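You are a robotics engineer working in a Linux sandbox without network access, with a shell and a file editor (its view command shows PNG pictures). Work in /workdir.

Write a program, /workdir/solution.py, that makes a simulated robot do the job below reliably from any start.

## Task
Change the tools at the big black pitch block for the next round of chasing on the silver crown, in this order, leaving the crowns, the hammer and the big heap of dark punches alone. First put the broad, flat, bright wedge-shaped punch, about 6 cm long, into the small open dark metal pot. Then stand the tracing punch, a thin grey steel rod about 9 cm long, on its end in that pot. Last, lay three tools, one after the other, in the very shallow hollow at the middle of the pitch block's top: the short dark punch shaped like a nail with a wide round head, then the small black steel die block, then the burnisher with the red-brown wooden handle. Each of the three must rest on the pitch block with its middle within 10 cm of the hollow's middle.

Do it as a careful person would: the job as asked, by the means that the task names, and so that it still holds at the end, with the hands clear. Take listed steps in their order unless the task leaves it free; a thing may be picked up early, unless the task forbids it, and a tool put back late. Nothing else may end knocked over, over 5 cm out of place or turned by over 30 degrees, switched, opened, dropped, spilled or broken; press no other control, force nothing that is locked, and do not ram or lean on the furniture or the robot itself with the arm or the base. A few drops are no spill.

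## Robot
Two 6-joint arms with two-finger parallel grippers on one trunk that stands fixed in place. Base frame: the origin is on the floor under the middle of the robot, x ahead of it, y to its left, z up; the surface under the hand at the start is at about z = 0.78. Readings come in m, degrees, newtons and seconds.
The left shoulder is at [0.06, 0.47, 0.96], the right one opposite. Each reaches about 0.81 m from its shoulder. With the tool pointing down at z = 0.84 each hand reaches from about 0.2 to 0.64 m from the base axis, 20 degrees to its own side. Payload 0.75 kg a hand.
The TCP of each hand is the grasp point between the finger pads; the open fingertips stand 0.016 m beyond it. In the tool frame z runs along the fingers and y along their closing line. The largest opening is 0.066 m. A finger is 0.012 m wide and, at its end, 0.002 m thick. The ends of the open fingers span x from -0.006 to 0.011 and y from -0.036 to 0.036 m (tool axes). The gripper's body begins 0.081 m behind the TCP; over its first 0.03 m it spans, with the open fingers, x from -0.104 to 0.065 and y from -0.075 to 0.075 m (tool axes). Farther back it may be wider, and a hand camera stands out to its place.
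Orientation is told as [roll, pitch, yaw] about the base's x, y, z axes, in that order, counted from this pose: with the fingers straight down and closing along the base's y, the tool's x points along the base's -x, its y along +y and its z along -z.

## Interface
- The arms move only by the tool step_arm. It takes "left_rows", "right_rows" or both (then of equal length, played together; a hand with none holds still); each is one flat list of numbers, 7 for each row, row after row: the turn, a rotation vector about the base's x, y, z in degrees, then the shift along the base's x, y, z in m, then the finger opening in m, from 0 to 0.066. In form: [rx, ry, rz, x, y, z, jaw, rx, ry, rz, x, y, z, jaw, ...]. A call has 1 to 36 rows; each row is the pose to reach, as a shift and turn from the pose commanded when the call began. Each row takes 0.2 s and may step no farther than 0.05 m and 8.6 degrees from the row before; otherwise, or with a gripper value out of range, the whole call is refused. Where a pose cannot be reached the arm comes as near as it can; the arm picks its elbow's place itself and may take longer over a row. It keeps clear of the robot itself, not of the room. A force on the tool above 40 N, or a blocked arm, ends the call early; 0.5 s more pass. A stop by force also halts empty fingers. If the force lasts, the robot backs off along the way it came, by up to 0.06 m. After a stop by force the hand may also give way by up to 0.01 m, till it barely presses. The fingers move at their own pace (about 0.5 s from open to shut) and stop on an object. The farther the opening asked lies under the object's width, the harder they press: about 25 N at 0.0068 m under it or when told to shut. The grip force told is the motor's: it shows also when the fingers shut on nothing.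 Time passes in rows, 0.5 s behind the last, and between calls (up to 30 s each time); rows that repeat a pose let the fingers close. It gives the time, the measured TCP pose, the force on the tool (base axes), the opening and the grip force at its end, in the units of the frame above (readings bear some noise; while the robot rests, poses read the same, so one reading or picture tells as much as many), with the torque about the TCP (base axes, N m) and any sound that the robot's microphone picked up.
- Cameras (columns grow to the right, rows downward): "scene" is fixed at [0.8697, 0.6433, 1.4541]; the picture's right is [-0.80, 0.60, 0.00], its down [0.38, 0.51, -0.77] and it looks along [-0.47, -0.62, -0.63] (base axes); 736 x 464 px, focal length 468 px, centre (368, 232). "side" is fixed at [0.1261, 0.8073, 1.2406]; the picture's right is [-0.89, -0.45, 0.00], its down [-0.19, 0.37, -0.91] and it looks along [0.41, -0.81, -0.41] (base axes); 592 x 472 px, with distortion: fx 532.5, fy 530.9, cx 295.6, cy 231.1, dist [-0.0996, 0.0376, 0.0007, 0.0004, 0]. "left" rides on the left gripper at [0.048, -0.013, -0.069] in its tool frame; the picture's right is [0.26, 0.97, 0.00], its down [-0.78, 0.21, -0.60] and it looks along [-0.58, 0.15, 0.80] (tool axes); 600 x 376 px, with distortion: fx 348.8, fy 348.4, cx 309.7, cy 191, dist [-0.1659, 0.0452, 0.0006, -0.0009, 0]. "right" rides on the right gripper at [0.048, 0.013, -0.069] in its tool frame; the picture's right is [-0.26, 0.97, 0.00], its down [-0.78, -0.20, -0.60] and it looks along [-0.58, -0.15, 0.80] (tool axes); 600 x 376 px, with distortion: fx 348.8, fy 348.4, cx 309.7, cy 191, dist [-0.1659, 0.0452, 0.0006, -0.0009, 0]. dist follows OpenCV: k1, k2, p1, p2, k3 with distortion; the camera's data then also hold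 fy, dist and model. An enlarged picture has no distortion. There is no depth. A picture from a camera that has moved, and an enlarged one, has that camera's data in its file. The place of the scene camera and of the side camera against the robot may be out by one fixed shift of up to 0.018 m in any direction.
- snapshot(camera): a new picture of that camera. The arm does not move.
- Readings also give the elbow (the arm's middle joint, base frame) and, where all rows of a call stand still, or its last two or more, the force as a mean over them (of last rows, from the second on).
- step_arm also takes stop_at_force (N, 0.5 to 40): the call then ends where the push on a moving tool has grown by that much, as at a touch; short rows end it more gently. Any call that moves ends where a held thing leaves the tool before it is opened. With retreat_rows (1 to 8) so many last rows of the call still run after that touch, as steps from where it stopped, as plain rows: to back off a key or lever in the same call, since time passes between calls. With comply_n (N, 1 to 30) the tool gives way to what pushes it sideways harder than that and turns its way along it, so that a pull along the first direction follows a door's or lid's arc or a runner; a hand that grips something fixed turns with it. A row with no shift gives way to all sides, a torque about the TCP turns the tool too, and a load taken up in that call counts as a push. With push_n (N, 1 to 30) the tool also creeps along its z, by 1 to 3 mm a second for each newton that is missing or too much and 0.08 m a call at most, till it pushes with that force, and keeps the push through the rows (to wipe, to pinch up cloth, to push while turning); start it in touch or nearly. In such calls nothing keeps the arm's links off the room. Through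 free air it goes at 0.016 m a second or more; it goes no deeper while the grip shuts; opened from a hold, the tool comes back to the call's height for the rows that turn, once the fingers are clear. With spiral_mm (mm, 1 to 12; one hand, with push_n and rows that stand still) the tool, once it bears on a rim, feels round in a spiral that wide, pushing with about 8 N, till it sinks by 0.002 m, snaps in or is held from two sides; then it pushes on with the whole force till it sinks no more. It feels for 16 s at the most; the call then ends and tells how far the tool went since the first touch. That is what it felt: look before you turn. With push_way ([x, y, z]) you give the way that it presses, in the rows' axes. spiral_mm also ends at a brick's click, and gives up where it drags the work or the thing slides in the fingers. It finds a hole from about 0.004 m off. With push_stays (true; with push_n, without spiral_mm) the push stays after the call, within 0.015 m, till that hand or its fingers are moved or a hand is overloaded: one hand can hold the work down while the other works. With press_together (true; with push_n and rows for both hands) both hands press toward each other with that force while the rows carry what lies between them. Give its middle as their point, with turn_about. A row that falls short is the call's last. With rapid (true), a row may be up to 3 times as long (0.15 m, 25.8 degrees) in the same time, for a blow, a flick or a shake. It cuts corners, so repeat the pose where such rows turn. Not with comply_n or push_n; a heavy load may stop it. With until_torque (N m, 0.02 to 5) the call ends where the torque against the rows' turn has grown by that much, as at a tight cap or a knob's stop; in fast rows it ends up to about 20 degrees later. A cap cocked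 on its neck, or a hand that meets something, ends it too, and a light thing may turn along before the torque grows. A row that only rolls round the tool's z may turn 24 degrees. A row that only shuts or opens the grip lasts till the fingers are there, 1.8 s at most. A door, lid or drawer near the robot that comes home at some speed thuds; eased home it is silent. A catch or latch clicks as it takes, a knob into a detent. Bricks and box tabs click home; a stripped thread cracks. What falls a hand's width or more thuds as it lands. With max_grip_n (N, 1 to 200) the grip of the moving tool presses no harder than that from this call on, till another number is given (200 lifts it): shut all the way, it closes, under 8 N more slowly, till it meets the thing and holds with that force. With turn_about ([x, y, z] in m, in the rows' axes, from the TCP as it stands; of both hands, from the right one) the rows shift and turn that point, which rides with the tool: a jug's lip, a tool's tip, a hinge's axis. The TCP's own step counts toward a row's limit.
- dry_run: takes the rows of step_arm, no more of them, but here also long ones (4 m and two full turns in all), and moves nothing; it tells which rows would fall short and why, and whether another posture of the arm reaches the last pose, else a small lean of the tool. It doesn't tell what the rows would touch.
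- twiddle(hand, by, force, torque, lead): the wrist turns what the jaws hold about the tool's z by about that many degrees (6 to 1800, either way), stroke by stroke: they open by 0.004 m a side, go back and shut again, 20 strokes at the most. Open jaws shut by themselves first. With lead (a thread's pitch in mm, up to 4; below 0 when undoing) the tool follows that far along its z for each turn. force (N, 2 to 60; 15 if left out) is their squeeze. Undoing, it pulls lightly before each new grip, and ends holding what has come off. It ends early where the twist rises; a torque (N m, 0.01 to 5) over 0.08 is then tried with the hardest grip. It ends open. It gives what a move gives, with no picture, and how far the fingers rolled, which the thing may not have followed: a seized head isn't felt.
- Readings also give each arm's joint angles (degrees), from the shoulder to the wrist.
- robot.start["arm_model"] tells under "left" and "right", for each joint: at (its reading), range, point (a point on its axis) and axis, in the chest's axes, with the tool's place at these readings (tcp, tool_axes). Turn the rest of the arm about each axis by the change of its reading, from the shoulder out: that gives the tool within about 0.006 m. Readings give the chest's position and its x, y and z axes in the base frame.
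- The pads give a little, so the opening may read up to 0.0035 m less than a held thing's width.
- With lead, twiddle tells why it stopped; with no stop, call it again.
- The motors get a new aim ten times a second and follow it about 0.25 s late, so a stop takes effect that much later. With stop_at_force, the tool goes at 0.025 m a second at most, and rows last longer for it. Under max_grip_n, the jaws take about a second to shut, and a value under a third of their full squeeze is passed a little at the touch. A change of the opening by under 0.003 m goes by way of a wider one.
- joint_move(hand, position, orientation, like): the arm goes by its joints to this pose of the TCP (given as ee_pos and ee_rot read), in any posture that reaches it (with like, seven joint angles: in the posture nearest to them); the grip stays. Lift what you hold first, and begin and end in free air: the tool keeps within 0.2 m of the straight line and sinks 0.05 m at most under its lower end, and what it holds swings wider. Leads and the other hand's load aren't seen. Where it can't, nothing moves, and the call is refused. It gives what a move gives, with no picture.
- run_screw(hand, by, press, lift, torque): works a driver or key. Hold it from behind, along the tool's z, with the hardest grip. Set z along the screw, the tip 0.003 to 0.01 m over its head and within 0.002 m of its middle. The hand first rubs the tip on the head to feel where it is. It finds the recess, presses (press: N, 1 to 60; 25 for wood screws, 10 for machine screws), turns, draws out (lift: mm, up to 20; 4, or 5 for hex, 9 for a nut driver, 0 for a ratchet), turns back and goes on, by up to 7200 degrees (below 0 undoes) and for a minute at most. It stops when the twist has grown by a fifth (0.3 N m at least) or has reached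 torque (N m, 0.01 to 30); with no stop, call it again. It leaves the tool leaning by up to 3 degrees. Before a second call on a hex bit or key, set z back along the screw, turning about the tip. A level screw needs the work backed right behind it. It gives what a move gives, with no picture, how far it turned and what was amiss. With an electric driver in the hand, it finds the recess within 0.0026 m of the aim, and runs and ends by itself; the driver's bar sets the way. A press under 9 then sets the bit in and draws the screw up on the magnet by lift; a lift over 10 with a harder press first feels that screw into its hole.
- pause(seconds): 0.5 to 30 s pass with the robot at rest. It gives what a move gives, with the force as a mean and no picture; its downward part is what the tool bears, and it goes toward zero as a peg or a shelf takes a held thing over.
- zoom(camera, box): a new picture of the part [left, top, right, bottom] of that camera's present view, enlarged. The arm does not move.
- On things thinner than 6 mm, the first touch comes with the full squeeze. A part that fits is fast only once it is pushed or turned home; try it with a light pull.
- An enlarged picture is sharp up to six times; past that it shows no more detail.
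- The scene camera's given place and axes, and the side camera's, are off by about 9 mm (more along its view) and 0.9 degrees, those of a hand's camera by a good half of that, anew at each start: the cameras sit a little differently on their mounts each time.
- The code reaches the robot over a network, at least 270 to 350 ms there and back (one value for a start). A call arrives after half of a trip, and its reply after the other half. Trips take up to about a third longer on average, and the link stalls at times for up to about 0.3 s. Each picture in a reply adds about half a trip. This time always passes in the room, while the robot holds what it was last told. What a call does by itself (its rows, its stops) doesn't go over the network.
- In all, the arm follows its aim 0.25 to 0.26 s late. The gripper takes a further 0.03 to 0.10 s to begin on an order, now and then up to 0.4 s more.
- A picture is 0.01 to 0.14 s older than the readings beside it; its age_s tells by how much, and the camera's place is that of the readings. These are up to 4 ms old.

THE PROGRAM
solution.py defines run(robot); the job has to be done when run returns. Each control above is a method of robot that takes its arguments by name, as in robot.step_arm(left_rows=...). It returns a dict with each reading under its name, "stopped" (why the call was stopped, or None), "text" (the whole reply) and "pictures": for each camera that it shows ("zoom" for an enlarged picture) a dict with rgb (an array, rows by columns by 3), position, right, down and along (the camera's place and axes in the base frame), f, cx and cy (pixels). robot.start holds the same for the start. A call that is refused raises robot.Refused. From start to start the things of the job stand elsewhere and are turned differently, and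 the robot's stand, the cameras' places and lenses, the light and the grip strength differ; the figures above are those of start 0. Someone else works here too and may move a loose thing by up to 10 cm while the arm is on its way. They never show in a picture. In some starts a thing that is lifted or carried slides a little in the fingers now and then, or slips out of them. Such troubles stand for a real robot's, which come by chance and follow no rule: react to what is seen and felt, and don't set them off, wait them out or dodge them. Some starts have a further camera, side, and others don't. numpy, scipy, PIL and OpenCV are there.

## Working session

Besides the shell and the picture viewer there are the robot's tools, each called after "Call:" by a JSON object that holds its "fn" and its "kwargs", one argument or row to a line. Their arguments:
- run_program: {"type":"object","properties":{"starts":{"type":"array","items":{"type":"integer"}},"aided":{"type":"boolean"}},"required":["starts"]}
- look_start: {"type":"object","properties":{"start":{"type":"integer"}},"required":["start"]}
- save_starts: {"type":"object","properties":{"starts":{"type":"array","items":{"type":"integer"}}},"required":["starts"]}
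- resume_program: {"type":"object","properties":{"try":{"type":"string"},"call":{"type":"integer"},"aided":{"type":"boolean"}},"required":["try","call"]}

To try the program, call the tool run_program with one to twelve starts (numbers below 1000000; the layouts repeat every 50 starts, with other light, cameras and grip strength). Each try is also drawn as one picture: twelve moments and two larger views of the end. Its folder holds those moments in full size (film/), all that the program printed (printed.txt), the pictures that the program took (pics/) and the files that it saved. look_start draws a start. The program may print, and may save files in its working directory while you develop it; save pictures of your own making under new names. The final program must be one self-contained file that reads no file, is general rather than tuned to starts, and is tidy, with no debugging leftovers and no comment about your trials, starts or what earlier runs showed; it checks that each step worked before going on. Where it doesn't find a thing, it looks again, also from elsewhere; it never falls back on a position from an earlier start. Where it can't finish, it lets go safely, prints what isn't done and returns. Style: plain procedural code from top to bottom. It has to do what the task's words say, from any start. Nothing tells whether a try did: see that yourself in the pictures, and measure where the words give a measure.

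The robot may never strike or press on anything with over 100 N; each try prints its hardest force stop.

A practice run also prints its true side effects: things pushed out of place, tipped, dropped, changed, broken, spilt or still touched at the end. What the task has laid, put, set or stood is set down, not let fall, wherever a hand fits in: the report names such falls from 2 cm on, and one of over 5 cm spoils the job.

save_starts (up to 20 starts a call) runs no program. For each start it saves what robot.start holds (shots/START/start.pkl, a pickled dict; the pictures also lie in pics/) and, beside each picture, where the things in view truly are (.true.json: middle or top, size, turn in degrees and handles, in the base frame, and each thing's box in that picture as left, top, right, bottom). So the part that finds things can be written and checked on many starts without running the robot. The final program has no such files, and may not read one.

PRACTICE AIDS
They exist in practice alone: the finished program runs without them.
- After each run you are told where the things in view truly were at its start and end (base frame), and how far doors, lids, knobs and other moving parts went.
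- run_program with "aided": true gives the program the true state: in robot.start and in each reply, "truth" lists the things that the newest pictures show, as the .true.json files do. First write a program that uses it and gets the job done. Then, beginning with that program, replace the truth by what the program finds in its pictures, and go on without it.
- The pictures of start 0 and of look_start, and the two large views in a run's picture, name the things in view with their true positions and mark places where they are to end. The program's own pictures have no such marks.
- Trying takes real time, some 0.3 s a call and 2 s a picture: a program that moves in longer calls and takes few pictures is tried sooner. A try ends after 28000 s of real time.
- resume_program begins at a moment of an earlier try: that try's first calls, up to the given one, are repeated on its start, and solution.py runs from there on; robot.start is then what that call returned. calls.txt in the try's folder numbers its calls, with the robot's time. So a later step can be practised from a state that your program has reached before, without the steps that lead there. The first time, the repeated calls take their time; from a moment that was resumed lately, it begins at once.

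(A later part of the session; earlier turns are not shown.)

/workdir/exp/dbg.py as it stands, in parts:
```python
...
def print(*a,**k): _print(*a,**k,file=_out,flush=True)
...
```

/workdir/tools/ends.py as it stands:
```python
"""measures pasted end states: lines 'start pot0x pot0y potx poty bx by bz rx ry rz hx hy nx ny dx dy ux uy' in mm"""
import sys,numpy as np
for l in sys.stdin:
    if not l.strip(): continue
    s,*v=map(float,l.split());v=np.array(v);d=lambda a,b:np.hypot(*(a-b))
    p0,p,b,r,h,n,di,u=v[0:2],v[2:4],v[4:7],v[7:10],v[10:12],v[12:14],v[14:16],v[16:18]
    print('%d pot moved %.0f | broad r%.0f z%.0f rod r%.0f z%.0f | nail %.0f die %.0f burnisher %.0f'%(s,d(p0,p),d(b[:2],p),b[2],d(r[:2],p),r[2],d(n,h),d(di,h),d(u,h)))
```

View /workdir/runs/058_start647/film.png

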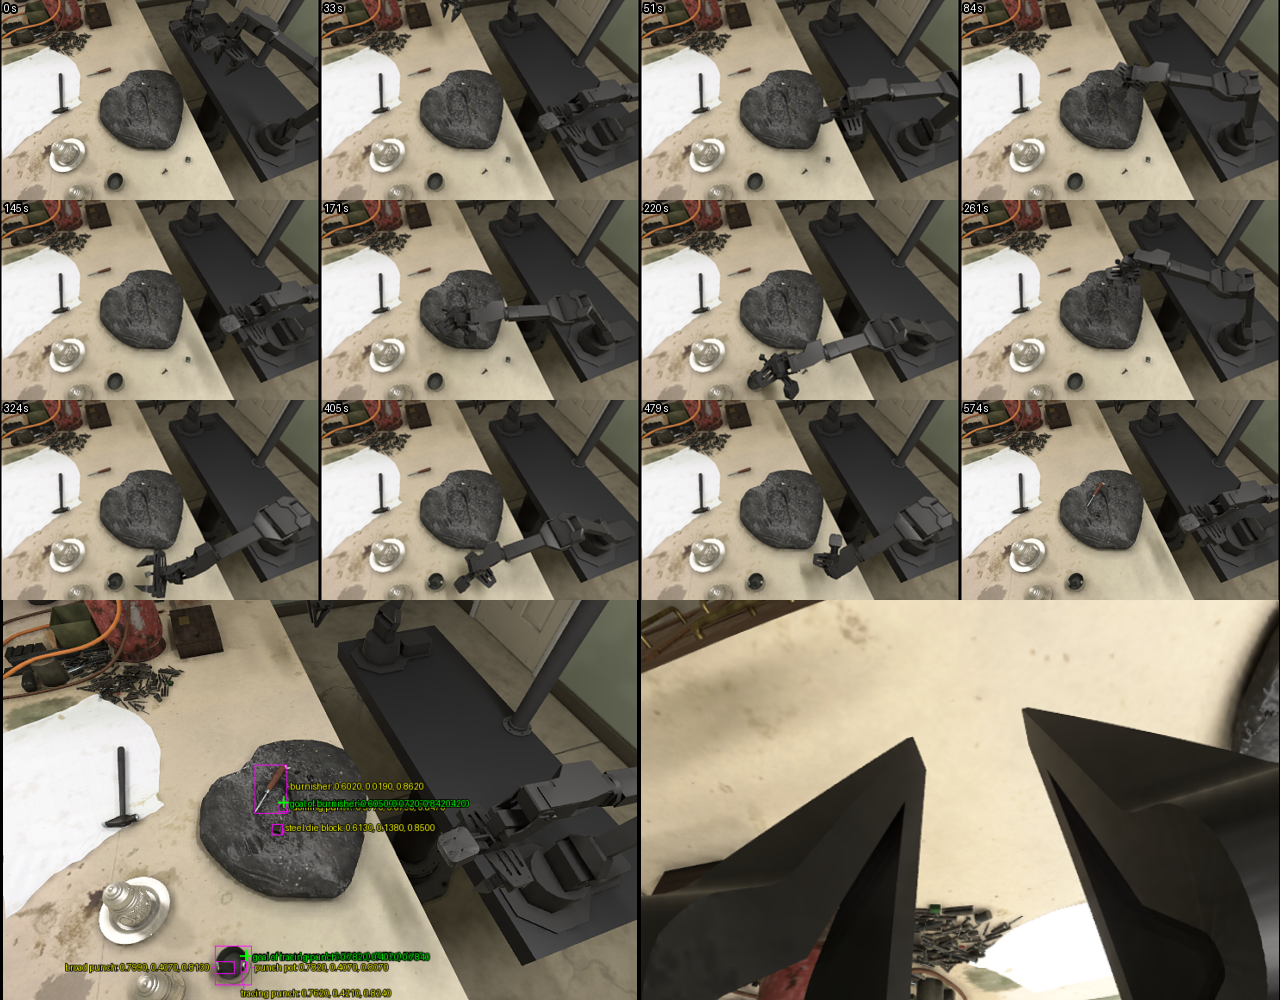

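```bash
cd /workdir && python3 -c "
from PIL import Image, ImageDraw
names=['034_left','037_left','043_left','095_left','098_left','100_left','102_left','123_left','125_left','127_left','130_left','145_left']
W,H=450,282
im=Image.new('RGB',(W*3,H*4))
for i,n in enumerate(names):
    p=Image.open(f'runs/058_start647/pics/{n}.png').convert('RGB').resize((W,H))
    ImageDraw.Draw(p).text((5,5),n,fill=(255,255,0))
    im.paste(p,((i%3)*W,(i//3)*H))
im.save('m647.png')
"; sed -n 836,886p solution.py; sed -n 434,475p solution.py
```

```text
def arm_for(job, place):
    return min(job.arms, key=lambda arm: length(arm.shoulder[:2] - place[:2]))


def search(job, name, last_place, all_over):
    """Looks for a thing around its last place and then, if asked, all over. Returns whether a close look confirmed it."""
    spots = job.block[:2] + np.transpose(combinations([-0.16, 0, 0.16], [-0.5, -0.34, -0.11, 0.11, 0.34, 0.48]))
    spots = spots[np.argsort(length(spots - last_place[:2]))] if all_over else []
    doubted = np.zeros((0, 2))
    for count, spot in enumerate([last_place[:2], last_place[:2], *spots]):
        arm = arm_for(job, spot)
        view = look_at(job, arm, np.r_[spot, ground(job.block, spot)], 0.3, (-120, 0)[count % 2] * arm.side)
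        for match in seek(job, view, name, spot, 0.2)[:3]:
            place = spot_of(job, name, match)
            doubts = np.sum(length(doubted - place) < 0.015)
            if doubts > 1 or (name in STEEL_TOOLS and length(place - last_place[:2]) > FARTHEST_STRAY) or is_another(job, name, match):
                continue
            close = look_at(job, arm_for(job, place), np.r_[place, match.pose[2]], CLOSE_LOOK[name] + 0.03 * doubts, (None, 60)[doubts])
            for second in seek(job, close, name, place, 0.025)[:1]:
                if is_sure(job, name, second):
                    note(job, name, second, 0)
                    calibrate(job)
                    return True
            doubted = np.r_[doubted, [place]]
    return False


def head_shows(job, view, head):
    """Whether the bright head of a punch shows against the pot's dark inside, close to a point."""
    if not see(job, view, "pot"):
        return False
    pot = job.things["pot"].pose[:3]
    grid = level_grid(pot, POT_RADIUS, pot[2], 0.001)
    mouth = length(grid - pot) < POT_RADIUS - 0.0015
    light = sample(view, np.log(view.rgb.mean(-1) + 10), grid)
    shine = light - cv2.morphologyEx(np.where(mouth, light, light[mouth].min()), cv2.MORPH_OPEN, disc(7))
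    return np.sum(shine[mouth & (length(grid[..., :2] - onto(view, head, pot[2])) < 0.012)] > 0.3) > 15


def misses_pot(job, view):
    """Whether the bench's warm colour shows beside the held punch, where the pot's grey mouth should be."""
    arm, size = view.arm, view.clear.shape
    mouth = fill(project(view, job.things["pot"].pose[:3] + 0.7 * SHAPES["pot"][[0, 0]]), size)
    punch = fill(project(view, carried(arm.pos, arm.axes, arm.held.pos + SHAPES[arm.held.name] @ arm.held.axes.T)), size)
    light, warmth = lightness(view), np.log((view.rgb[..., 0] + 8) / (view.rgb[..., 2] + 8))
    bench = (light > 0.4) & (warmth > 0.8 * np.median(warmth[light >= np.percentile(light, 85)]))
    return np.sum((mouth > cv2.dilate(punch, disc(15))) & bench) > 1500


# ---------------------------------------------------------------- choosing grips and places
    return refine(max(map(refine, starts), key=lambda match: match.score).pose)


def fit_rim(view, middle):
    """Fits the inner edge of the pot's rim. Returns the share of it that was found, and its middle."""
    spokes = turn("z", np.arange(0, 360, 4))[:, :, 0]
    light = cv2.GaussianBlur(np.log(view.rgb.mean(-1) + 10), (0, 0), 0.6)
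    z = middle[2]
    for reach in (0.006, 0.004, 0.003):
        points = middle + spokes[:, None] * (POT_RADIUS + np.arange(-reach, reach, 0.0002))[:, None]
        rise = ndimage.gaussian_filter1d(sample(view, light, points), 1.5, axis=1, order=1, mode="nearest")
        first = np.argmax((rise > 0.55 * rise.max(1, keepdims=True)) & (rise >= np.roll(rise, -1, 1)), 1)
        seen = (sample(view, view.clear, points).min(1) > 0.99) & (rise.max(1) > 0.012)
        if seen.sum() < 15:
            return 0.0, middle
        edge = points[np.arange(len(spokes)), first][seen]
        misses = lambda m: length(onto(view, edge, m[2]) - m[:2]) - POT_RADIUS
        middle = least_squares(lambda m: np.r_[misses(m), (m[2] - z) * 0.02], middle, loss="cauchy", f_scale=0.0004).x
    return np.sum(np.abs(misses(middle)) < 0.0009) / len(spokes), middle


def detect(block, view, name, on_block, centre, half):
    """The matches of a thing within a square of the bench or of the block's top."""
    rings, wide = SHAPES[name], half > 0.08
    z = (BLOCK_TOP if on_block else BENCH) - rings[..., 2].min()
    grid = level_grid(centre, half + 0.6 * np.ptp(rings[..., 0]), z, 0.002 if wide else 0.0012)
    image = np.where(bare(block, view, on_block), cue(view, name, on_block), np.float32("nan"))
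    matches = []
    for starts in likely_poses(view, image, rings, grid, 4 if wide else 2):
        if name == "die block":
            starts[1][3] -= 90
        match = fit_lying(view, image, rings, starts[:1] if name == "pot" else starts)
        if name == "broad punch" and 0.45 < match.score < 0.75:
            on_edge = fit_lying(view, image, rings[..., [0, 2, 1]], starts)
            match = on_edge if on_edge.score > max(match.score, 0.75) else match
        if name == "pot":
            rims = [fit_rim(view, middle) for middle in (match.pose[:3], starts[0][:3], np.r_[centre[:2], z])]
            match.alone, match.pose[:3] = max(rims, key=lambda rim: rim[0])
        matches.append(match)
    return matches
```

View /workdir/m647.png

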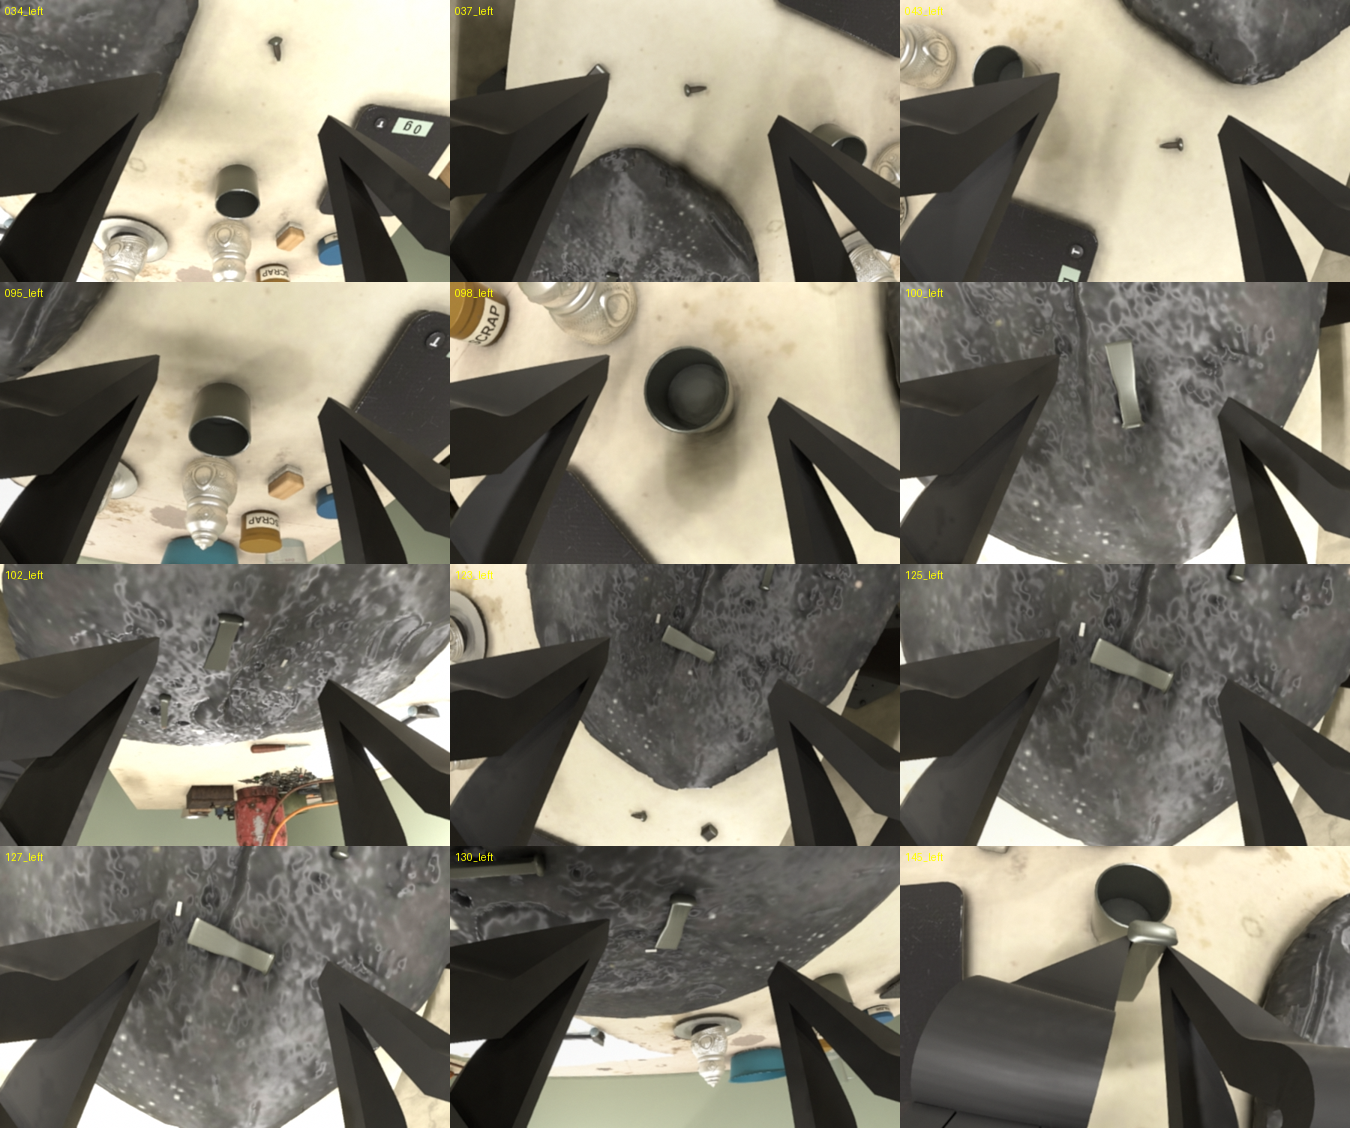

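Call:
{"fn": "run_program", "kwargs": {
  "starts": [608,610,611,612,613,615,619,621,622,624,625]
}}

```text
start 608: the program ran to its end; ended at 421 s after 218 calls; force stops 0; side effects: none; picture: runs/059_start608/film.png
truly, at the start (base frame, m): broad punch middle [0.48, 0.08, 0.854], turned -90.0 degrees; punch pot middle [0.534, 0.354, 0.807], turned -63.0 degrees; tracing punch middle [0.44, -0.04, 0.854], turned -90.0 degrees; punch pot top [0.534, 0.354, 0.784], turned -63.0 degrees; doming punch middle [0.457, 0.31, 0.785], turned -42.0 degrees; pitch block hollow top [0.555, 0.022, 0.842], turned 90.0 degrees; steel die block middle [0.422, 0.351, 0.788], turned -87.0 degrees; burnisher middle [0.529, -0.338, 0.788], turned 59.0 degrees; pitch block middle [0.518, 0.023, 0.819], turned 90.0 degrees
truly, at the end (base frame, m): broad punch middle [0.539, 0.346, 0.812], turned 127.0 degrees; punch pot middle [0.53, 0.357, 0.807], turned -64.0 degrees; tracing punch middle [0.515, 0.377, 0.824], turned -51.0 degrees; punch pot top [0.53, 0.357, 0.784], turned -64.0 degrees; doming punch middle [0.543, 0.011, 0.847], turned -32.0 degrees; pitch block hollow top [0.555, 0.022, 0.842], turned 90.0 degrees; steel die block middle [0.567, 0.092, 0.85], turned -121.0 degrees; burnisher middle [0.548, -0.041, 0.863], turned 30.0 degrees; scale tare button middle [0.594, 0.535, 0.799], slid to -0.0 (shut 0.0, open 0.002); far left upper drawer middle [0.477, 0.395, 0.637], slid to 0.0 (shut 0.0, open 0.34)
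truly, parts that move: scale tare button slides from 0 (shut) to 2 (open) mm: -0 at the start, -0 to -0 on the way, -0 at the end; far left upper drawer slides from 0 (shut) to 340 (open) mm: 0 at the start, 0 to 0 on the way, 0 at the end; middle left upper drawer slides from 0 (shut) to 340 (open) mm: 0 at the start, 0 to 0 on the way, 0 at the end; far left lower drawer slides from 0 (shut) to 340 (open) mm: 0 at the start, 0 to 0 on the way, 0 at the end; middle left lower drawer slides from 0 (shut) to 340 (open) mm: 0 at the start, 0 to 0 on the way, 0 at the end; middle right upper drawer slides from 0 (shut) to 340 (open) mm: 0 at the start, 0 to 0 on the way, 0 at the end
All tools are changed.

start 610: the program ran to its end; ended at 437 s after 245 calls; force stops 0; side effects: none; picture: runs/059_start610/film.png
truly, at the start (base frame, m): broad punch middle [0.48, 0.08, 0.854], turned -90.0 degrees; punch pot middle [0.712, 0.345, 0.807], turned -26.0 degrees; tracing punch middle [0.44, -0.04, 0.854], turned -90.0 degrees; punch pot top [0.712, 0.345, 0.784], turned -26.0 degrees; doming punch middle [0.442, 0.368, 0.785], turned 89.0 degrees; pitch block hollow top [0.555, 0.022, 0.842], turned 90.0 degrees; steel die block middle [0.394, 0.322, 0.788], turned 109.0 degrees; burnisher middle [0.638, -0.397, 0.788], turned -105.0 degrees; pitch block middle [0.518, 0.023, 0.819], turned 90.0 degrees; silver offcut middle [0.544, 0.055, 0.843], turned 90.0 degrees; scale tare button middle [0.594, 0.535, 0.799], slid to -0.0 (shut 0.0, open 0.002)
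truly, at the end (base frame, m): broad punch middle [0.716, 0.34, 0.812], turned 140.0 degrees; punch pot middle [0.705, 0.349, 0.807], turned -27.0 degrees; tracing punch middle [0.688, 0.366, 0.823], turned -40.0 degrees; punch pot top [0.705, 0.349, 0.784], turned -27.0 degrees; doming punch middle [0.544, 0.01, 0.847], turned 135.0 degrees; pitch block hollow top [0.555, 0.022, 0.842], turned 90.0 degrees; steel die block middle [0.566, 0.09, 0.85], turned 150.0 degrees; burnisher middle [0.567, -0.034, 0.861], turned -148.0 degrees; scale tare button middle [0.594, 0.535, 0.799], slid to -0.0 (shut 0.0, open 0.002)
truly, parts that move: scale tare button slides from 0 (shut) to 2 (open) mm: -0 at the start, -0 to -0 on the way, -0 at the end
All tools are changed.

start 611: the program ran to its end; ended at 431 s after 223 calls; force stops 0; side effects: none; picture: runs/059_start611/film.png
truly, at the start (base frame, m): broad punch middle [0.48, 0.08, 0.854], turned -90.0 degrees; punch pot middle [0.75, 0.406, 0.807], turned 85.0 degrees; tracing punch middle [0.44, -0.04, 0.854], turned -90.0 degrees; punch pot top [0.75, 0.406, 0.784], turned 85.0 degrees; doming punch middle [0.519, 0.316, 0.785], turned 68.0 degrees; pitch block hollow top [0.555, 0.022, 0.842], turned 90.0 degrees; steel die block middle [0.416, 0.325, 0.788], turned -87.0 degrees; burnisher middle [0.495, -0.398, 0.788], turned 177.0 degrees; pitch block middle [0.518, 0.023, 0.819], turned 90.0 degrees; scale tare button middle [0.594, 0.535, 0.799], slid to -0.0 (shut 0.0, open 0.002)
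truly, at the end (base frame, m): broad punch middle [0.766, 0.407, 0.814], turned -173.0 degrees; punch pot middle [0.747, 0.404, 0.807], turned 85.0 degrees; tracing punch middle [0.725, 0.393, 0.824], turned 18.0 degrees; punch pot top [0.747, 0.404, 0.784], turned 85.0 degrees; doming punch middle [0.545, 0.011, 0.847], turned 135.0 degrees; pitch block hollow top [0.555, 0.022, 0.842], turned 90.0 degrees; steel die block middle [0.568, 0.088, 0.85], turned -30.0 degrees; burnisher middle [0.552, -0.039, 0.862], turned 15.0 degrees; scale tare button middle [0.594, 0.535, 0.799], slid to -0.0 (shut 0.0, open 0.002)
truly, parts that move: scale tare button slides from 0 (shut) to 2 (open) mm: -0 at the start, -0 to -0 on the way, -0 at the end; middle left upper drawer slides from 0 (shut) to 340 (open) mm: 0 at the start, 0 to 0 on the way, 0 at the end
All tools are changed.

start 612: the program ran to its end; ended at 426 s after 228 calls; force stops 0; side effects: none; picture: runs/059_start612/film.png
truly, at the start (base frame, m): broad punch middle [0.43, 0.08, 0.854], turned -90.0 degrees; punch pot middle [0.69, 0.382, 0.807], turned -146.0 degrees; tracing punch middle [0.39, -0.04, 0.854], turned -90.0 degrees; punch pot top [0.69, 0.382, 0.784], turned -146.0 degrees; doming punch middle [0.437, 0.321, 0.785], turned -44.0 degrees; pitch block hollow top [0.505, 0.022, 0.842], turned 90.0 degrees; steel die block middle [0.366, 0.429, 0.788], turned 43.0 degrees; burnisher middle [0.447, -0.335, 0.788], turned -112.0 degrees; pitch block middle [0.468, 0.023, 0.819], turned 90.0 degrees
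truly, at the end (base frame, m): broad punch middle [0.699, 0.377, 0.812], turned 142.0 degrees; punch pot middle [0.688, 0.386, 0.807], turned -143.0 degrees; tracing punch middle [0.672, 0.404, 0.824], turned -52.0 degrees; punch pot top [0.688, 0.386, 0.784], turned -143.0 degrees; doming punch middle [0.485, 0.01, 0.847], turned -45.0 degrees; pitch block hollow top [0.505, 0.022, 0.842], turned 90.0 degrees; steel die block middle [0.518, 0.088, 0.85], turned 148.0 degrees; burnisher middle [0.498, -0.041, 0.86], turned -135.0 degrees; scale tare button middle [0.544, 0.535, 0.799], slid to -0.0 (shut 0.0, open 0.002); scale middle [0.63, 0.59, 0.789], turned -90.0 degrees
truly, parts that move: scale tare button slides from 0 (shut) to 2 (open) mm: -0 at the start, -0 to -0 on the way, -0 at the end
All tools are changed.

start 613: the program ran to its end; ended at 420 s after 219 calls; force stops 0; side effects: none; picture: runs/059_start613/film.png
truly, at the start (base frame, m): broad punch middle [0.48, 0.03, 0.854], turned -90.0 degrees; punch pot middle [0.67, 0.309, 0.807], turned -70.0 degrees; tracing punch middle [0.44, -0.09, 0.854], turned -90.0 degrees; punch pot top [0.67, 0.309, 0.784], turned -70.0 degrees; doming punch middle [0.445, 0.342, 0.785], turned 55.0 degrees; pitch block hollow top [0.555, -0.028, 0.842], turned 90.0 degrees; steel die block middle [0.374, 0.281, 0.788], turned 42.0 degrees; burnisher middle [0.497, -0.411, 0.788], turned -160.0 degrees; pitch block middle [0.518, -0.027, 0.819], turned 90.0 degrees; middle left upper drawer middle [0.477, -0.225, 0.637], slid to 0.0 (shut 0.0, open 0.34)
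truly, at the end (base frame, m): broad punch middle [0.674, 0.301, 0.812], turned 124.0 degrees; punch pot middle [0.667, 0.313, 0.807], turned -70.0 degrees; tracing punch middle [0.655, 0.335, 0.824], turned -61.0 degrees; punch pot top [0.667, 0.313, 0.784], turned -70.0 degrees; doming punch middle [0.536, -0.034, 0.847], turned 135.0 degrees; pitch block hollow top [0.555, -0.028, 0.842], turned 90.0 degrees; steel die block middle [0.564, 0.04, 0.85], turned 134.0 degrees; burnisher middle [0.551, -0.079, 0.862], turned 16.0 degrees; scale tare button middle [0.594, 0.485, 0.799], slid to -0.0 (shut 0.0, open 0.002); scale middle [0.68, 0.54, 0.789], turned -90.0 degrees
truly, parts that move: middle left upper drawer slides from 0 (shut) to 340 (open) mm: 0 at the start, 0 to 0 on the way, 0 at the end; scale tare button slides from 0 (shut) to 2 (open) mm: -0 at the start, -0 to -0 on the way, -0 at the end; far left upper drawer slides from 0 (shut) to 340 (open) mm: 0 at the start, 0 to 0 on the way, 0 at the end
All tools are changed.

start 615: the program ran to its end; ended at 425 s after 229 calls; force stops 0; side effects: none; picture: runs/059_start615/film.png
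truly, at the start (base frame, m): broad punch middle [0.48, 0.13, 0.854], turned -90.0 degrees; punch pot middle [0.73, 0.426, 0.807], turned 95.0 degrees; tracing punch middle [0.44, 0.01, 0.854], turned -90.0 degrees; punch pot top [0.73, 0.426, 0.784], turned 95.0 degrees; doming punch middle [0.538, 0.384, 0.785], turned 167.0 degrees; pitch block hollow top [0.555, 0.072, 0.842], turned 90.0 degrees; steel die block middle [0.339, 0.42, 0.788], turned -145.0 degrees; burnisher middle [0.513, -0.463, 0.788], turned -90.0 degrees; pitch block middle [0.518, 0.073, 0.819], turned 90.0 degrees
truly, at the end (base frame, m): broad punch middle [0.741, 0.421, 0.813], turned 155.0 degrees; punch pot middle [0.726, 0.429, 0.807], turned 96.0 degrees; tracing punch middle [0.705, 0.441, 0.824], turned -29.0 degrees; punch pot top [0.726, 0.429, 0.784], turned 96.0 degrees; doming punch middle [0.553, 0.064, 0.847], turned 134.0 degrees; pitch block hollow top [0.555, 0.072, 0.842], turned 90.0 degrees; steel die block middle [0.562, 0.144, 0.85], turned -31.0 degrees; burnisher middle [0.559, 0.011, 0.862], turned 30.0 degrees; scale tare button middle [0.594, 0.585, 0.799], slid to -0.0 (shut 0.0, open 0.002); silver offcut middle [0.544, 0.105, 0.843], turned 90.0 degrees
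truly, parts that move: scale tare button slides from 0 (shut) to 2 (open) mm: -0 at the start, -0 to -0 on the way, -0 at the end
All tools are changed.

start 619: the program ran to its end; ended at 401 s after 226 calls; force stops 0; side effects: none; picture: runs/059_start619/film.png
truly, at the start (base frame, m): broad punch middle [0.48, 0.08, 0.854], turned -90.0 degrees; punch pot middle [0.559, 0.382, 0.807], turned 128.0 degrees; tracing punch middle [0.44, -0.04, 0.854], turned -90.0 degrees; punch pot top [0.559, 0.382, 0.784], turned 128.0 degrees; doming punch middle [0.463, 0.38, 0.785], turned 166.0 degrees; pitch block hollow top [0.555, 0.022, 0.842], turned 90.0 degrees; steel die block middle [0.405, 0.403, 0.788], turned 132.0 degrees; burnisher middle [0.626, -0.434, 0.788], turned 1.0 degrees; pitch block middle [0.518, 0.023, 0.819], turned 90.0 degrees; silver offcut middle [0.544, 0.055, 0.843], turned 90.0 degrees
truly, at the end (base frame, m): broad punch middle [0.56, 0.367, 0.813], turned 90.0 degrees; punch pot middle [0.56, 0.383, 0.807], turned 128.0 degrees; tracing punch middle [0.567, 0.406, 0.824], turned -103.0 degrees; punch pot top [0.56, 0.383, 0.784], turned 128.0 degrees; doming punch middle [0.552, 0.01, 0.847], turned 134.0 degrees; pitch block hollow top [0.555, 0.022, 0.842], turned 90.0 degrees; steel die block middle [0.566, 0.09, 0.85], turned 150.0 degrees; burnisher middle [0.549, -0.041, 0.863], turned 30.0 degrees; scale tare button middle [0.594, 0.535, 0.799], slid to -0.0 (shut 0.0, open 0.002)
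truly, parts that move: scale tare button slides from 0 (shut) to 2 (open) mm: -0 at the start, -0 to -0 on the way, -0 at the end; far left upper drawer slides from 0 (shut) to 340 (open) mm: 0 at the start, 0 to 0 on the way, 0 at the end
All tools are changed.

start 621: the program ran to its end; ended at 413 s after 212 calls; force stops 0; side effects: none; picture: runs/059_start621/film.png
truly, at the start (base frame, m): broad punch middle [0.48, 0.08, 0.854], turned -90.0 degrees; punch pot middle [0.639, 0.397, 0.807], turned 36.0 degrees; tracing punch middle [0.44, -0.04, 0.854], turned -90.0 degrees; punch pot top [0.639, 0.397, 0.784], turned 36.0 degrees; doming punch middle [0.541, 0.383, 0.785], turned 129.0 degrees; pitch block hollow top [0.555, 0.022, 0.842], turned 90.0 degrees; steel die block middle [0.369, 0.332, 0.788], turned -142.0 degrees; burnisher middle [0.655, -0.431, 0.788], turned -70.0 degrees; pitch block middle [0.518, 0.023, 0.819], turned 90.0 degrees; silver offcut middle [0.544, 0.055, 0.843], turned 90.0 degrees; scale tare button middle [0.594, 0.535, 0.799], slid to -0.0 (shut 0.0, open 0.002); far left upper drawer middle [0.477, 0.395, 0.637], slid to 0.0 (shut 0.0, open 0.34); scale middle [0.68, 0.59, 0.789], turned -90.0 degrees; middle left upper drawer middle [0.477, -0.175, 0.637], slid to 0.0 (shut 0.0, open 0.34)
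truly, at the end (base frame, m): broad punch middle [0.643, 0.384, 0.813], turned 108.0 degrees; punch pot middle [0.639, 0.398, 0.807], turned 36.0 degrees; tracing punch middle [0.63, 0.421, 0.824], turned -71.0 degrees; punch pot top [0.639, 0.398, 0.784], turned 36.0 degrees; doming punch middle [0.544, 0.01, 0.847], turned 136.0 degrees; pitch block hollow top [0.555, 0.022, 0.842], turned 90.0 degrees; steel die block middle [0.563, 0.089, 0.85], turned -29.0 degrees; burnisher middle [0.55, -0.04, 0.863], turned 30.0 degrees; scale tare button middle [0.594, 0.535, 0.799], slid to -0.0 (shut 0.0, open 0.002); far left upper drawer middle [0.477, 0.395, 0.637], slid to 0.0 (shut 0.0, open 0.34)
truly, parts that move: scale tare button slides from 0 (shut) to 2 (open) mm: -0 at the start, -0 to -0 on the way, -0 at the end; far left upper drawer slides from 0 (shut) to 340 (open) mm: 0 at the start, 0 to 0 on the way, 0 at the end; middle left upper drawer slides from 0 (shut) to 340 (open) mm: 0 at the start, 0 to 0 on the way, 0 at the end
All tools are changed.

start 622: the program ran to its end; ended at 423 s after 216 calls; force stops 0; side effects: none; picture: runs/059_start622/film.png
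truly, at the start (base frame, m): broad punch middle [0.48, 0.08, 0.854], turned -90.0 degrees; punch pot middle [0.622, 0.448, 0.807], turned -94.0 degrees; tracing punch middle [0.44, -0.04, 0.854], turned -90.0 degrees; punch pot top [0.622, 0.448, 0.784], turned -94.0 degrees; doming punch middle [0.419, 0.409, 0.785], turned 74.0 degrees; pitch block hollow top [0.555, 0.022, 0.842], turned 90.0 degrees; steel die block middle [0.37, 0.399, 0.788], turned 8.0 degrees; burnisher middle [0.527, -0.341, 0.788], turned -108.0 degrees; pointed punch middle [0.725, -0.731, 0.782], turned 135.0 degrees; pointed punch middle [0.73, -0.729, 0.782], turned 135.0 degrees; liner punch middle [0.755, -0.708, 0.783], turned 162.0 degrees; wooden box lid middle [0.638, -0.934, 0.841], turned to -0.0 degrees (shut 0.0, open 100.0); green plastic cap middle [0.773, -0.665, 0.785], turned -111.0 degrees; liner punch middle [0.753, -0.742, 0.785], turned 145.0 degrees; pitch block middle [0.518, 0.023, 0.819], turned 90.0 degrees; liner punch middle [0.775, -0.691, 0.783], turned -113.0 degrees
truly, at the end (base frame, m): broad punch middle [0.63, 0.436, 0.813], turned 123.0 degrees; punch pot middle [0.621, 0.45, 0.807], turned -95.0 degrees; tracing punch middle [0.611, 0.473, 0.824], turned -57.0 degrees; punch pot top [0.621, 0.45, 0.784], turned -95.0 degrees; doming punch middle [0.544, 0.01, 0.847], turned 135.0 degrees; pitch block hollow top [0.555, 0.022, 0.842], turned 90.0 degrees; steel die block middle [0.565, 0.09, 0.85], turned 164.0 degrees; burnisher middle [0.557, -0.038, 0.861], turned -149.0 degrees; scale tare button middle [0.594, 0.535, 0.799], slid to -0.0 (shut 0.0, open 0.002)
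truly, parts that move: wooden box lid turns from 0 (shut) to 100 (open) degrees: -0 at the start, -0 to -0 on the way, -0 at the end; scale tare button slides from 0 (shut) to 2 (open) mm: -0 at the start, -0 to -0 on the way, -0 at the end; far left upper drawer slides from 0 (shut) to 340 (open) mm: 0 at the start, 0 to 0 on the way, 0 at the end
All tools are changed.

start 624: the program ran to its end; ended at 406 s after 221 calls; force stops 0; side effects: none; picture: runs/059_start624/film.png
truly, at the start (base frame, m): broad punch middle [0.43, 0.13, 0.854], turned -90.0 degrees; punch pot middle [0.459, 0.485, 0.807], turned 108.0 degrees; tracing punch middle [0.39, 0.01, 0.854], turned -90.0 degrees; punch pot top [0.459, 0.485, 0.784], turned 108.0 degrees; doming punch middle [0.405, 0.384, 0.785], turned -113.0 degrees; pitch block hollow top [0.505, 0.072, 0.842], turned 90.0 degrees; steel die block middle [0.313, 0.407, 0.788], turned 41.0 degrees; burnisher middle [0.464, -0.325, 0.788], turned -86.0 degrees; pitch block middle [0.468, 0.073, 0.819], turned 90.0 degrees; silver offcut middle [0.494, 0.105, 0.843], turned 90.0 degrees; middle left upper drawer middle [0.427, -0.125, 0.637], slid to 0.0 (shut 0.0, open 0.34); scale tare button middle [0.544, 0.585, 0.799], slid to -0.0 (shut 0.0, open 0.002)
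truly, at the end (base frame, m): broad punch middle [0.463, 0.468, 0.814], turned 101.0 degrees; punch pot middle [0.46, 0.486, 0.807], turned 109.0 degrees; tracing punch middle [0.454, 0.51, 0.824], turned -85.0 degrees; punch pot top [0.46, 0.486, 0.784], turned 109.0 degrees; doming punch middle [0.483, 0.073, 0.847], turned 150.0 degrees; pitch block hollow top [0.505, 0.072, 0.842], turned 90.0 degrees; steel die block middle [0.515, 0.142, 0.85], turned -45.0 degrees; burnisher middle [0.495, 0.011, 0.862], turned 45.0 degrees; scale tare button middle [0.544, 0.585, 0.799], slid to -0.0 (shut 0.0, open 0.002); silver offcut middle [0.494, 0.105, 0.843], turned 90.0 degrees; scale middle [0.63, 0.64, 0.789], turned -90.0 degrees
truly, parts that move: middle left upper drawer slides from 0 (shut) to 340 (open) mm: 0 at the start, 0 to 0 on the way, 0 at the end; scale tare button slides from 0 (shut) to 2 (open) mm: -0 at the start, -0 to -0 on the way, -0 at the end
All tools are changed.

start 625: the program ran to its end; ended at 405 s after 213 calls; force stops 0; side effects: none; picture: runs/059_start625/film.png
truly, at the start (base frame, m): broad punch middle [0.48, 0.13, 0.854], turned -90.0 degrees; punch pot middle [0.759, 0.427, 0.807], turned -155.0 degrees; tracing punch middle [0.44, 0.01, 0.854], turned -90.0 degrees; punch pot top [0.759, 0.427, 0.784], turned -155.0 degrees; doming punch middle [0.412, 0.366, 0.785], turned -36.0 degrees; pitch block hollow top [0.555, 0.072, 0.842], turned 90.0 degrees; steel die block middle [0.387, 0.449, 0.788], turned 75.0 degrees; burnisher middle [0.528, -0.313, 0.788], turned 5.0 degrees; middle right upper drawer middle [0.477, -0.695, 0.637], slid to 0.0 (shut 0.0, open 0.34); scale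 tare button middle [0.594, 0.585, 0.799], slid to -0.0 (shut 0.0, open 0.002); wooden box lid middle [0.638, -0.884, 0.841], turned to -0.0 degrees (shut 0.0, open 100.0); pointed punch middle [0.725, -0.681, 0.782], turned 135.0 degrees; pointed punch middle [0.73, -0.679, 0.782], turned 135.0 degrees; dark wooden box middle [0.638, -0.885, 0.807], turned -90.0 degrees; liner punch middle [0.755, -0.658, 0.783], turned 162.0 degrees; liner punch middle [0.753, -0.692, 0.785], turned 145.0 degrees
truly, at the end (base frame, m): broad punch middle [0.772, 0.429, 0.813], turned -167.0 degrees; punch pot middle [0.755, 0.426, 0.807], turned -155.0 degrees; tracing punch middle [0.733, 0.416, 0.824], turned 20.0 degrees; punch pot top [0.755, 0.426, 0.784], turned -155.0 degrees; doming punch middle [0.551, 0.056, 0.847], turned -46.0 degrees; pitch block hollow top [0.555, 0.072, 0.842], turned 90.0 degrees; steel die block middle [0.566, 0.138, 0.85], turned -46.0 degrees; burnisher middle [0.555, 0.009, 0.863], turned 31.0 degrees; scale tare button middle [0.594, 0.585, 0.799], slid to -0.0 (shut 0.0, open 0.002); far left upper drawer middle [0.477, 0.445, 0.637], slid to 0.0 (shut 0.0, open 0.34)
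truly, parts that move: middle right upper drawer slides from 0 (shut) to 340 (open) mm: 0 at the start, 0 to 0 on the way, 0 at the end; scale tare button slides from 0 (shut) to 2 (open) mm: -0 at the start, -0 to -0 on the way, -0 at the end; wooden box lid turns from 0 (shut) to 100 (open) degrees: -0 at the start, -0 to -0 on the way, -0 at the end; far left upper drawer slides from 0 (shut) to 340 (open) mm: 0 at the start, 0 to 0 on the way, 0 at the end; middle left upper drawer slides from 0 (shut) to 340 (open) mm: 0 at the start, 0 to 0 on the way, 0 at the end
All tools are changed.
```

```bash
cd /workdir; python tools/ends.py <<'EOF' | tee -a v5_results.txt
608 534 354 530 357 539 346 812 515 377 824 555 22 543 11 567 92 548 -41
610 712 345 705 349 716 340 812 688 366 823 555 22 544 10 566 90 567 -34
611 750 406 747 404 766 407 814 725 393 824 555 22 545 11 568 88 552 -39
612 690 382 688 386 699 377 812 672 404 824 505 22 485 10 518 88 498 -41
613 670 309 667 313 674 301 812 655 335 824 555 -28 536 -34 564 40 551 -79
615 730 426 726 429 741 421 813 705 441 824 555 72 553 64 562 144 559 11
619 559 382 560 383 560 367 813 567 406 824 555 22 552 10 566 90 549 -41
621 639 397 639 398 643 384 813 630 421 824 555 22 544 10 563 89 550 -40
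622 622 448 621 450 630 436 813 611 473 824 555 22 544 10 565 90 557 -38
624 459 485 460 486 463 468 814 454 510 824 505 72 483 73 515 142 495 11
625 759 427 755 426 772 429 813 733 416 824 555 72 551 56 566 138 555 9
EOF
python - <<'EOF'
for r in ('059_start610','059_start611'):
    L=[l.split() for l in open(f'/workdir/runs/{r}/calls.txt')];t=0;out=[];run=0
    for l in L:
        d=float(l[1])-t;t=float(l[1])
        if l[3]=='step_arm' and d<1.35: run+=1;continue
        if run: out.append('f%d'%run);run=0
        out.append('[S%s]'%l[0] if l[3]=='snapshot' else '%.0f'%d if l[3]=='step_arm' else l[3])
    print(r,' '.join(out[40:]),'\n')
EOF
```

```text
608 pot moved 5 | broad r14 z812 rod r25 z824 | nail 16 die 71 burnisher 63
610 pot moved 8 | broad r14 z812 rod r24 z823 | nail 16 die 69 burnisher 57
611 pot moved 4 | broad r19 z814 rod r25 z824 | nail 15 die 67 burnisher 61
612 pot moved 4 | broad r14 z812 rod r24 z824 | nail 23 die 67 burnisher 63
613 pot moved 5 | broad r14 z812 rod r25 z824 | nail 20 die 69 burnisher 51
615 pot moved 5 | broad r17 z813 rod r24 z824 | nail 8 die 72 burnisher 61
619 pot moved 1 | broad r16 z813 rod r24 z824 | nail 12 die 69 burnisher 63
621 pot moved 1 | broad r15 z813 rod r25 z824 | nail 16 die 67 burnisher 62
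622 pot moved 2 | broad r17 z813 rod r25 z824 | nail 16 die 69 burnisher 60
624 pot moved 1 | broad r18 z814 rod r25 z824 | nail 22 die 71 burnisher 62
625 pot moved 4 | broad r17 z813 rod r24 z824 | nail 16 die 67 burnisher 63
059_start610 5 [S42] 32 [S44] 3 [S46] 2 1 f11 2 2 7 [S63] 3 2 1 f11 [S78] 1 2 2 2 [S83] 4 [S85] 6 [S87] 3 2 f10 2 2 8 [S103] 3 2 f13 [S119] 4 2 2 2 [S124] 4 [S126] 7 [S128] 2 1 f9 2 2 5 2 2 f17 2 2 4 [S165] 4 [S167] 5 [S169] 2 1 f7 2 2 4 2 2 f15 2 2 4 [S202] 4 3 [S205] 7 [S207] 2 1 f9 2 2 5 2 2 f12 3 2 4 [S239] 5 4 [S242] 3 [S244] 5 

059_start611 5 [S42] 32 [S44] 3 [S46] 2 2 f2 1 f5 2 2 4 [S60] 3 2 1 f5 1 f3 [S73] 2 2 2 2 [S78] 5 [S80] 6 [S82] 3 2 f8 2 2 5 [S96] 3 2 f9 [S108] 4 2 2 2 [S113] 3 [S115] 5 [S117] 2 2 f7 2 2 5 2 2 f12 2 2 4 [S147] 4 [S149] 6 [S151] 2 2 1 f7 2 2 4 2 2 f14 2 2 4 [S184] 4 3 [S187] 3 [S189] 3 2 f9 2 2 8 2 2 f8 2 3 2 [S217] 8 4 [S220] 3 [S222] 5 
```

View /workdir/runs/059_start610/film.png

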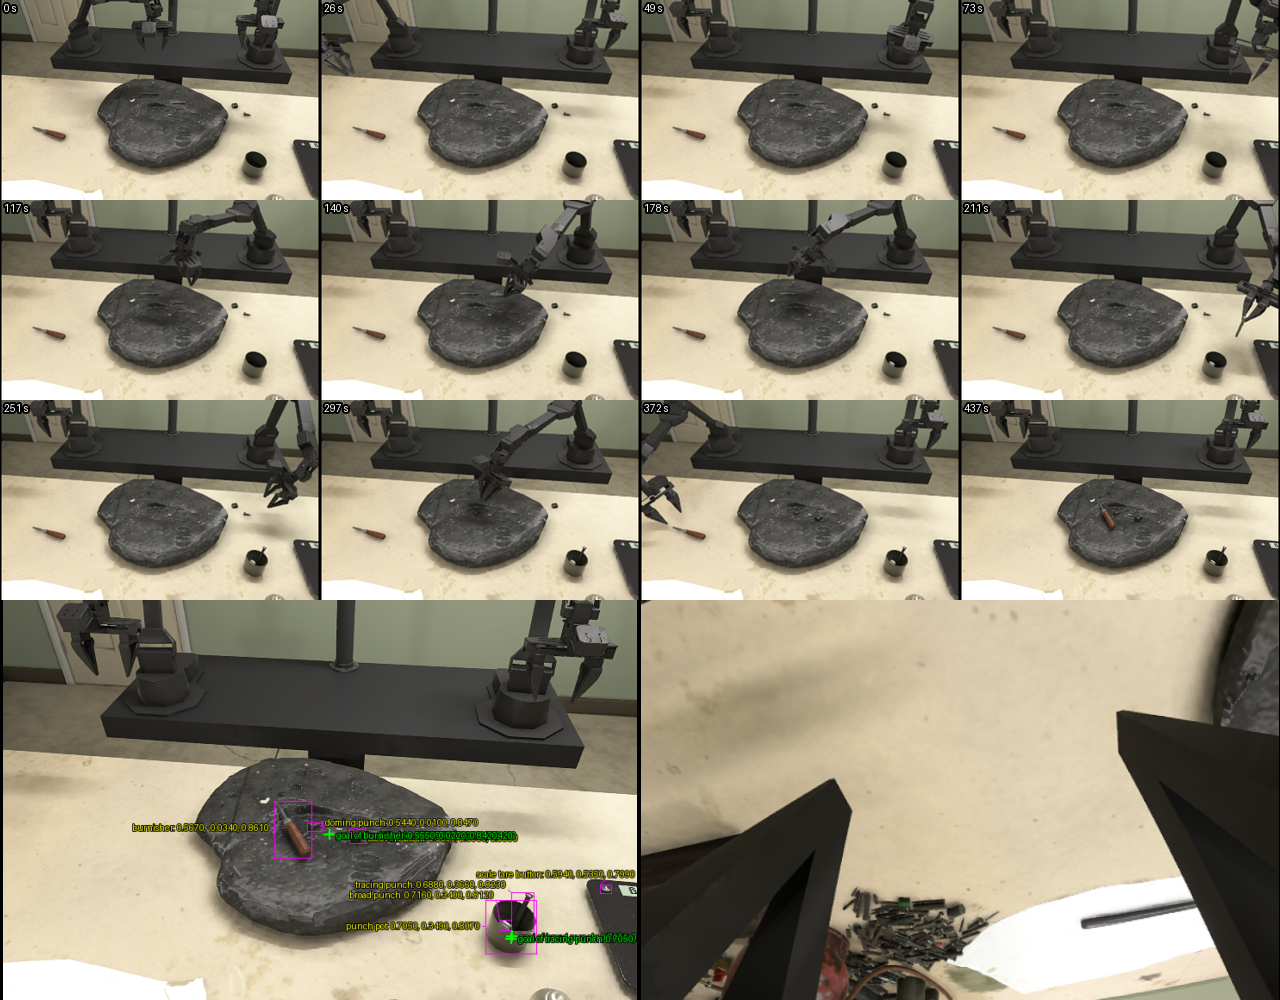

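```bash
cd /workdir && cmp solution.py runs/059_start625/solution.py && cmp solution.py runs/058_start647/solution.py && echo "identical to the tested file"; grep -nE "open\(|pickle|truth|imread|imwrite|\.save\(|np\.load" solution.py || echo "no file access, no truth"; grep -n "print(" solution.py; grep -nE "^\s*#" solution.py | cut -c1-150; cat runs/05[89]_*/printed.txt | sort | uniq -c
```

```text
identical to the tested file
no file access, no truth
140:            print("The %s arm stopped: %s" % (arm.name, trouble))
1001:        print("The %s slipped out of the fingers." % arm.held.name)
1156:    print("The %s was let go in the pot, but cannot be made out there." % name)
1164:        print("The %s was set down in the hollow, but cannot be made out there." % name)
1214:    print("Not done: " + ", ".join(to_do) if to_do else "All tools are changed.")
21:# ---------------------------------------------------------------- arms
205:# ---------------------------------------------------------------- shapes
246:# Weights of the logarithms of red, green and blue that tell a thing from the pitch, and grey steel from the bench.
275:# ---------------------------------------------------------------- pictures
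530:# ---------------------------------------------------------------- room for the hand
676:# ---------------------------------------------------------------- where things are
680:# What looks like a steel tool but lies farther than this from its last place belongs to the heap.
886:# ---------------------------------------------------------------- choosing grips and places
888:# Where along a tool it may be gripped, the best place first, how wide the jaws come for it, and how wide they part to let it go.
891:# How far from the pot's middle a punch's foot is set, by how many degrees it leans toward the wall, and how far it is then
892:# slid that way. A rod that falls the last bit onto the rim skids on its tip, so it has to rest there before it is let go.
894:# How far from the hollow's middle, toward the arm that brings it, a tool is best laid; the one that rolls gets the middle.
990:# ---------------------------------------------------------------- picking up and putting down
1064:        # The touch tells the hand's height against the thing better than the readings do.
1109:# ---------------------------------------------------------------- the job
1192:            # A punch that lies so that no grip can stand it up is first laid where there is room.
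     23 All tools are changed.
      1 The broad punch slipped out of the fingers.
      1 The left arm stopped: stopped in row 6 (left hand): the held thing left the tool; the commanded pose is now the measured one
```

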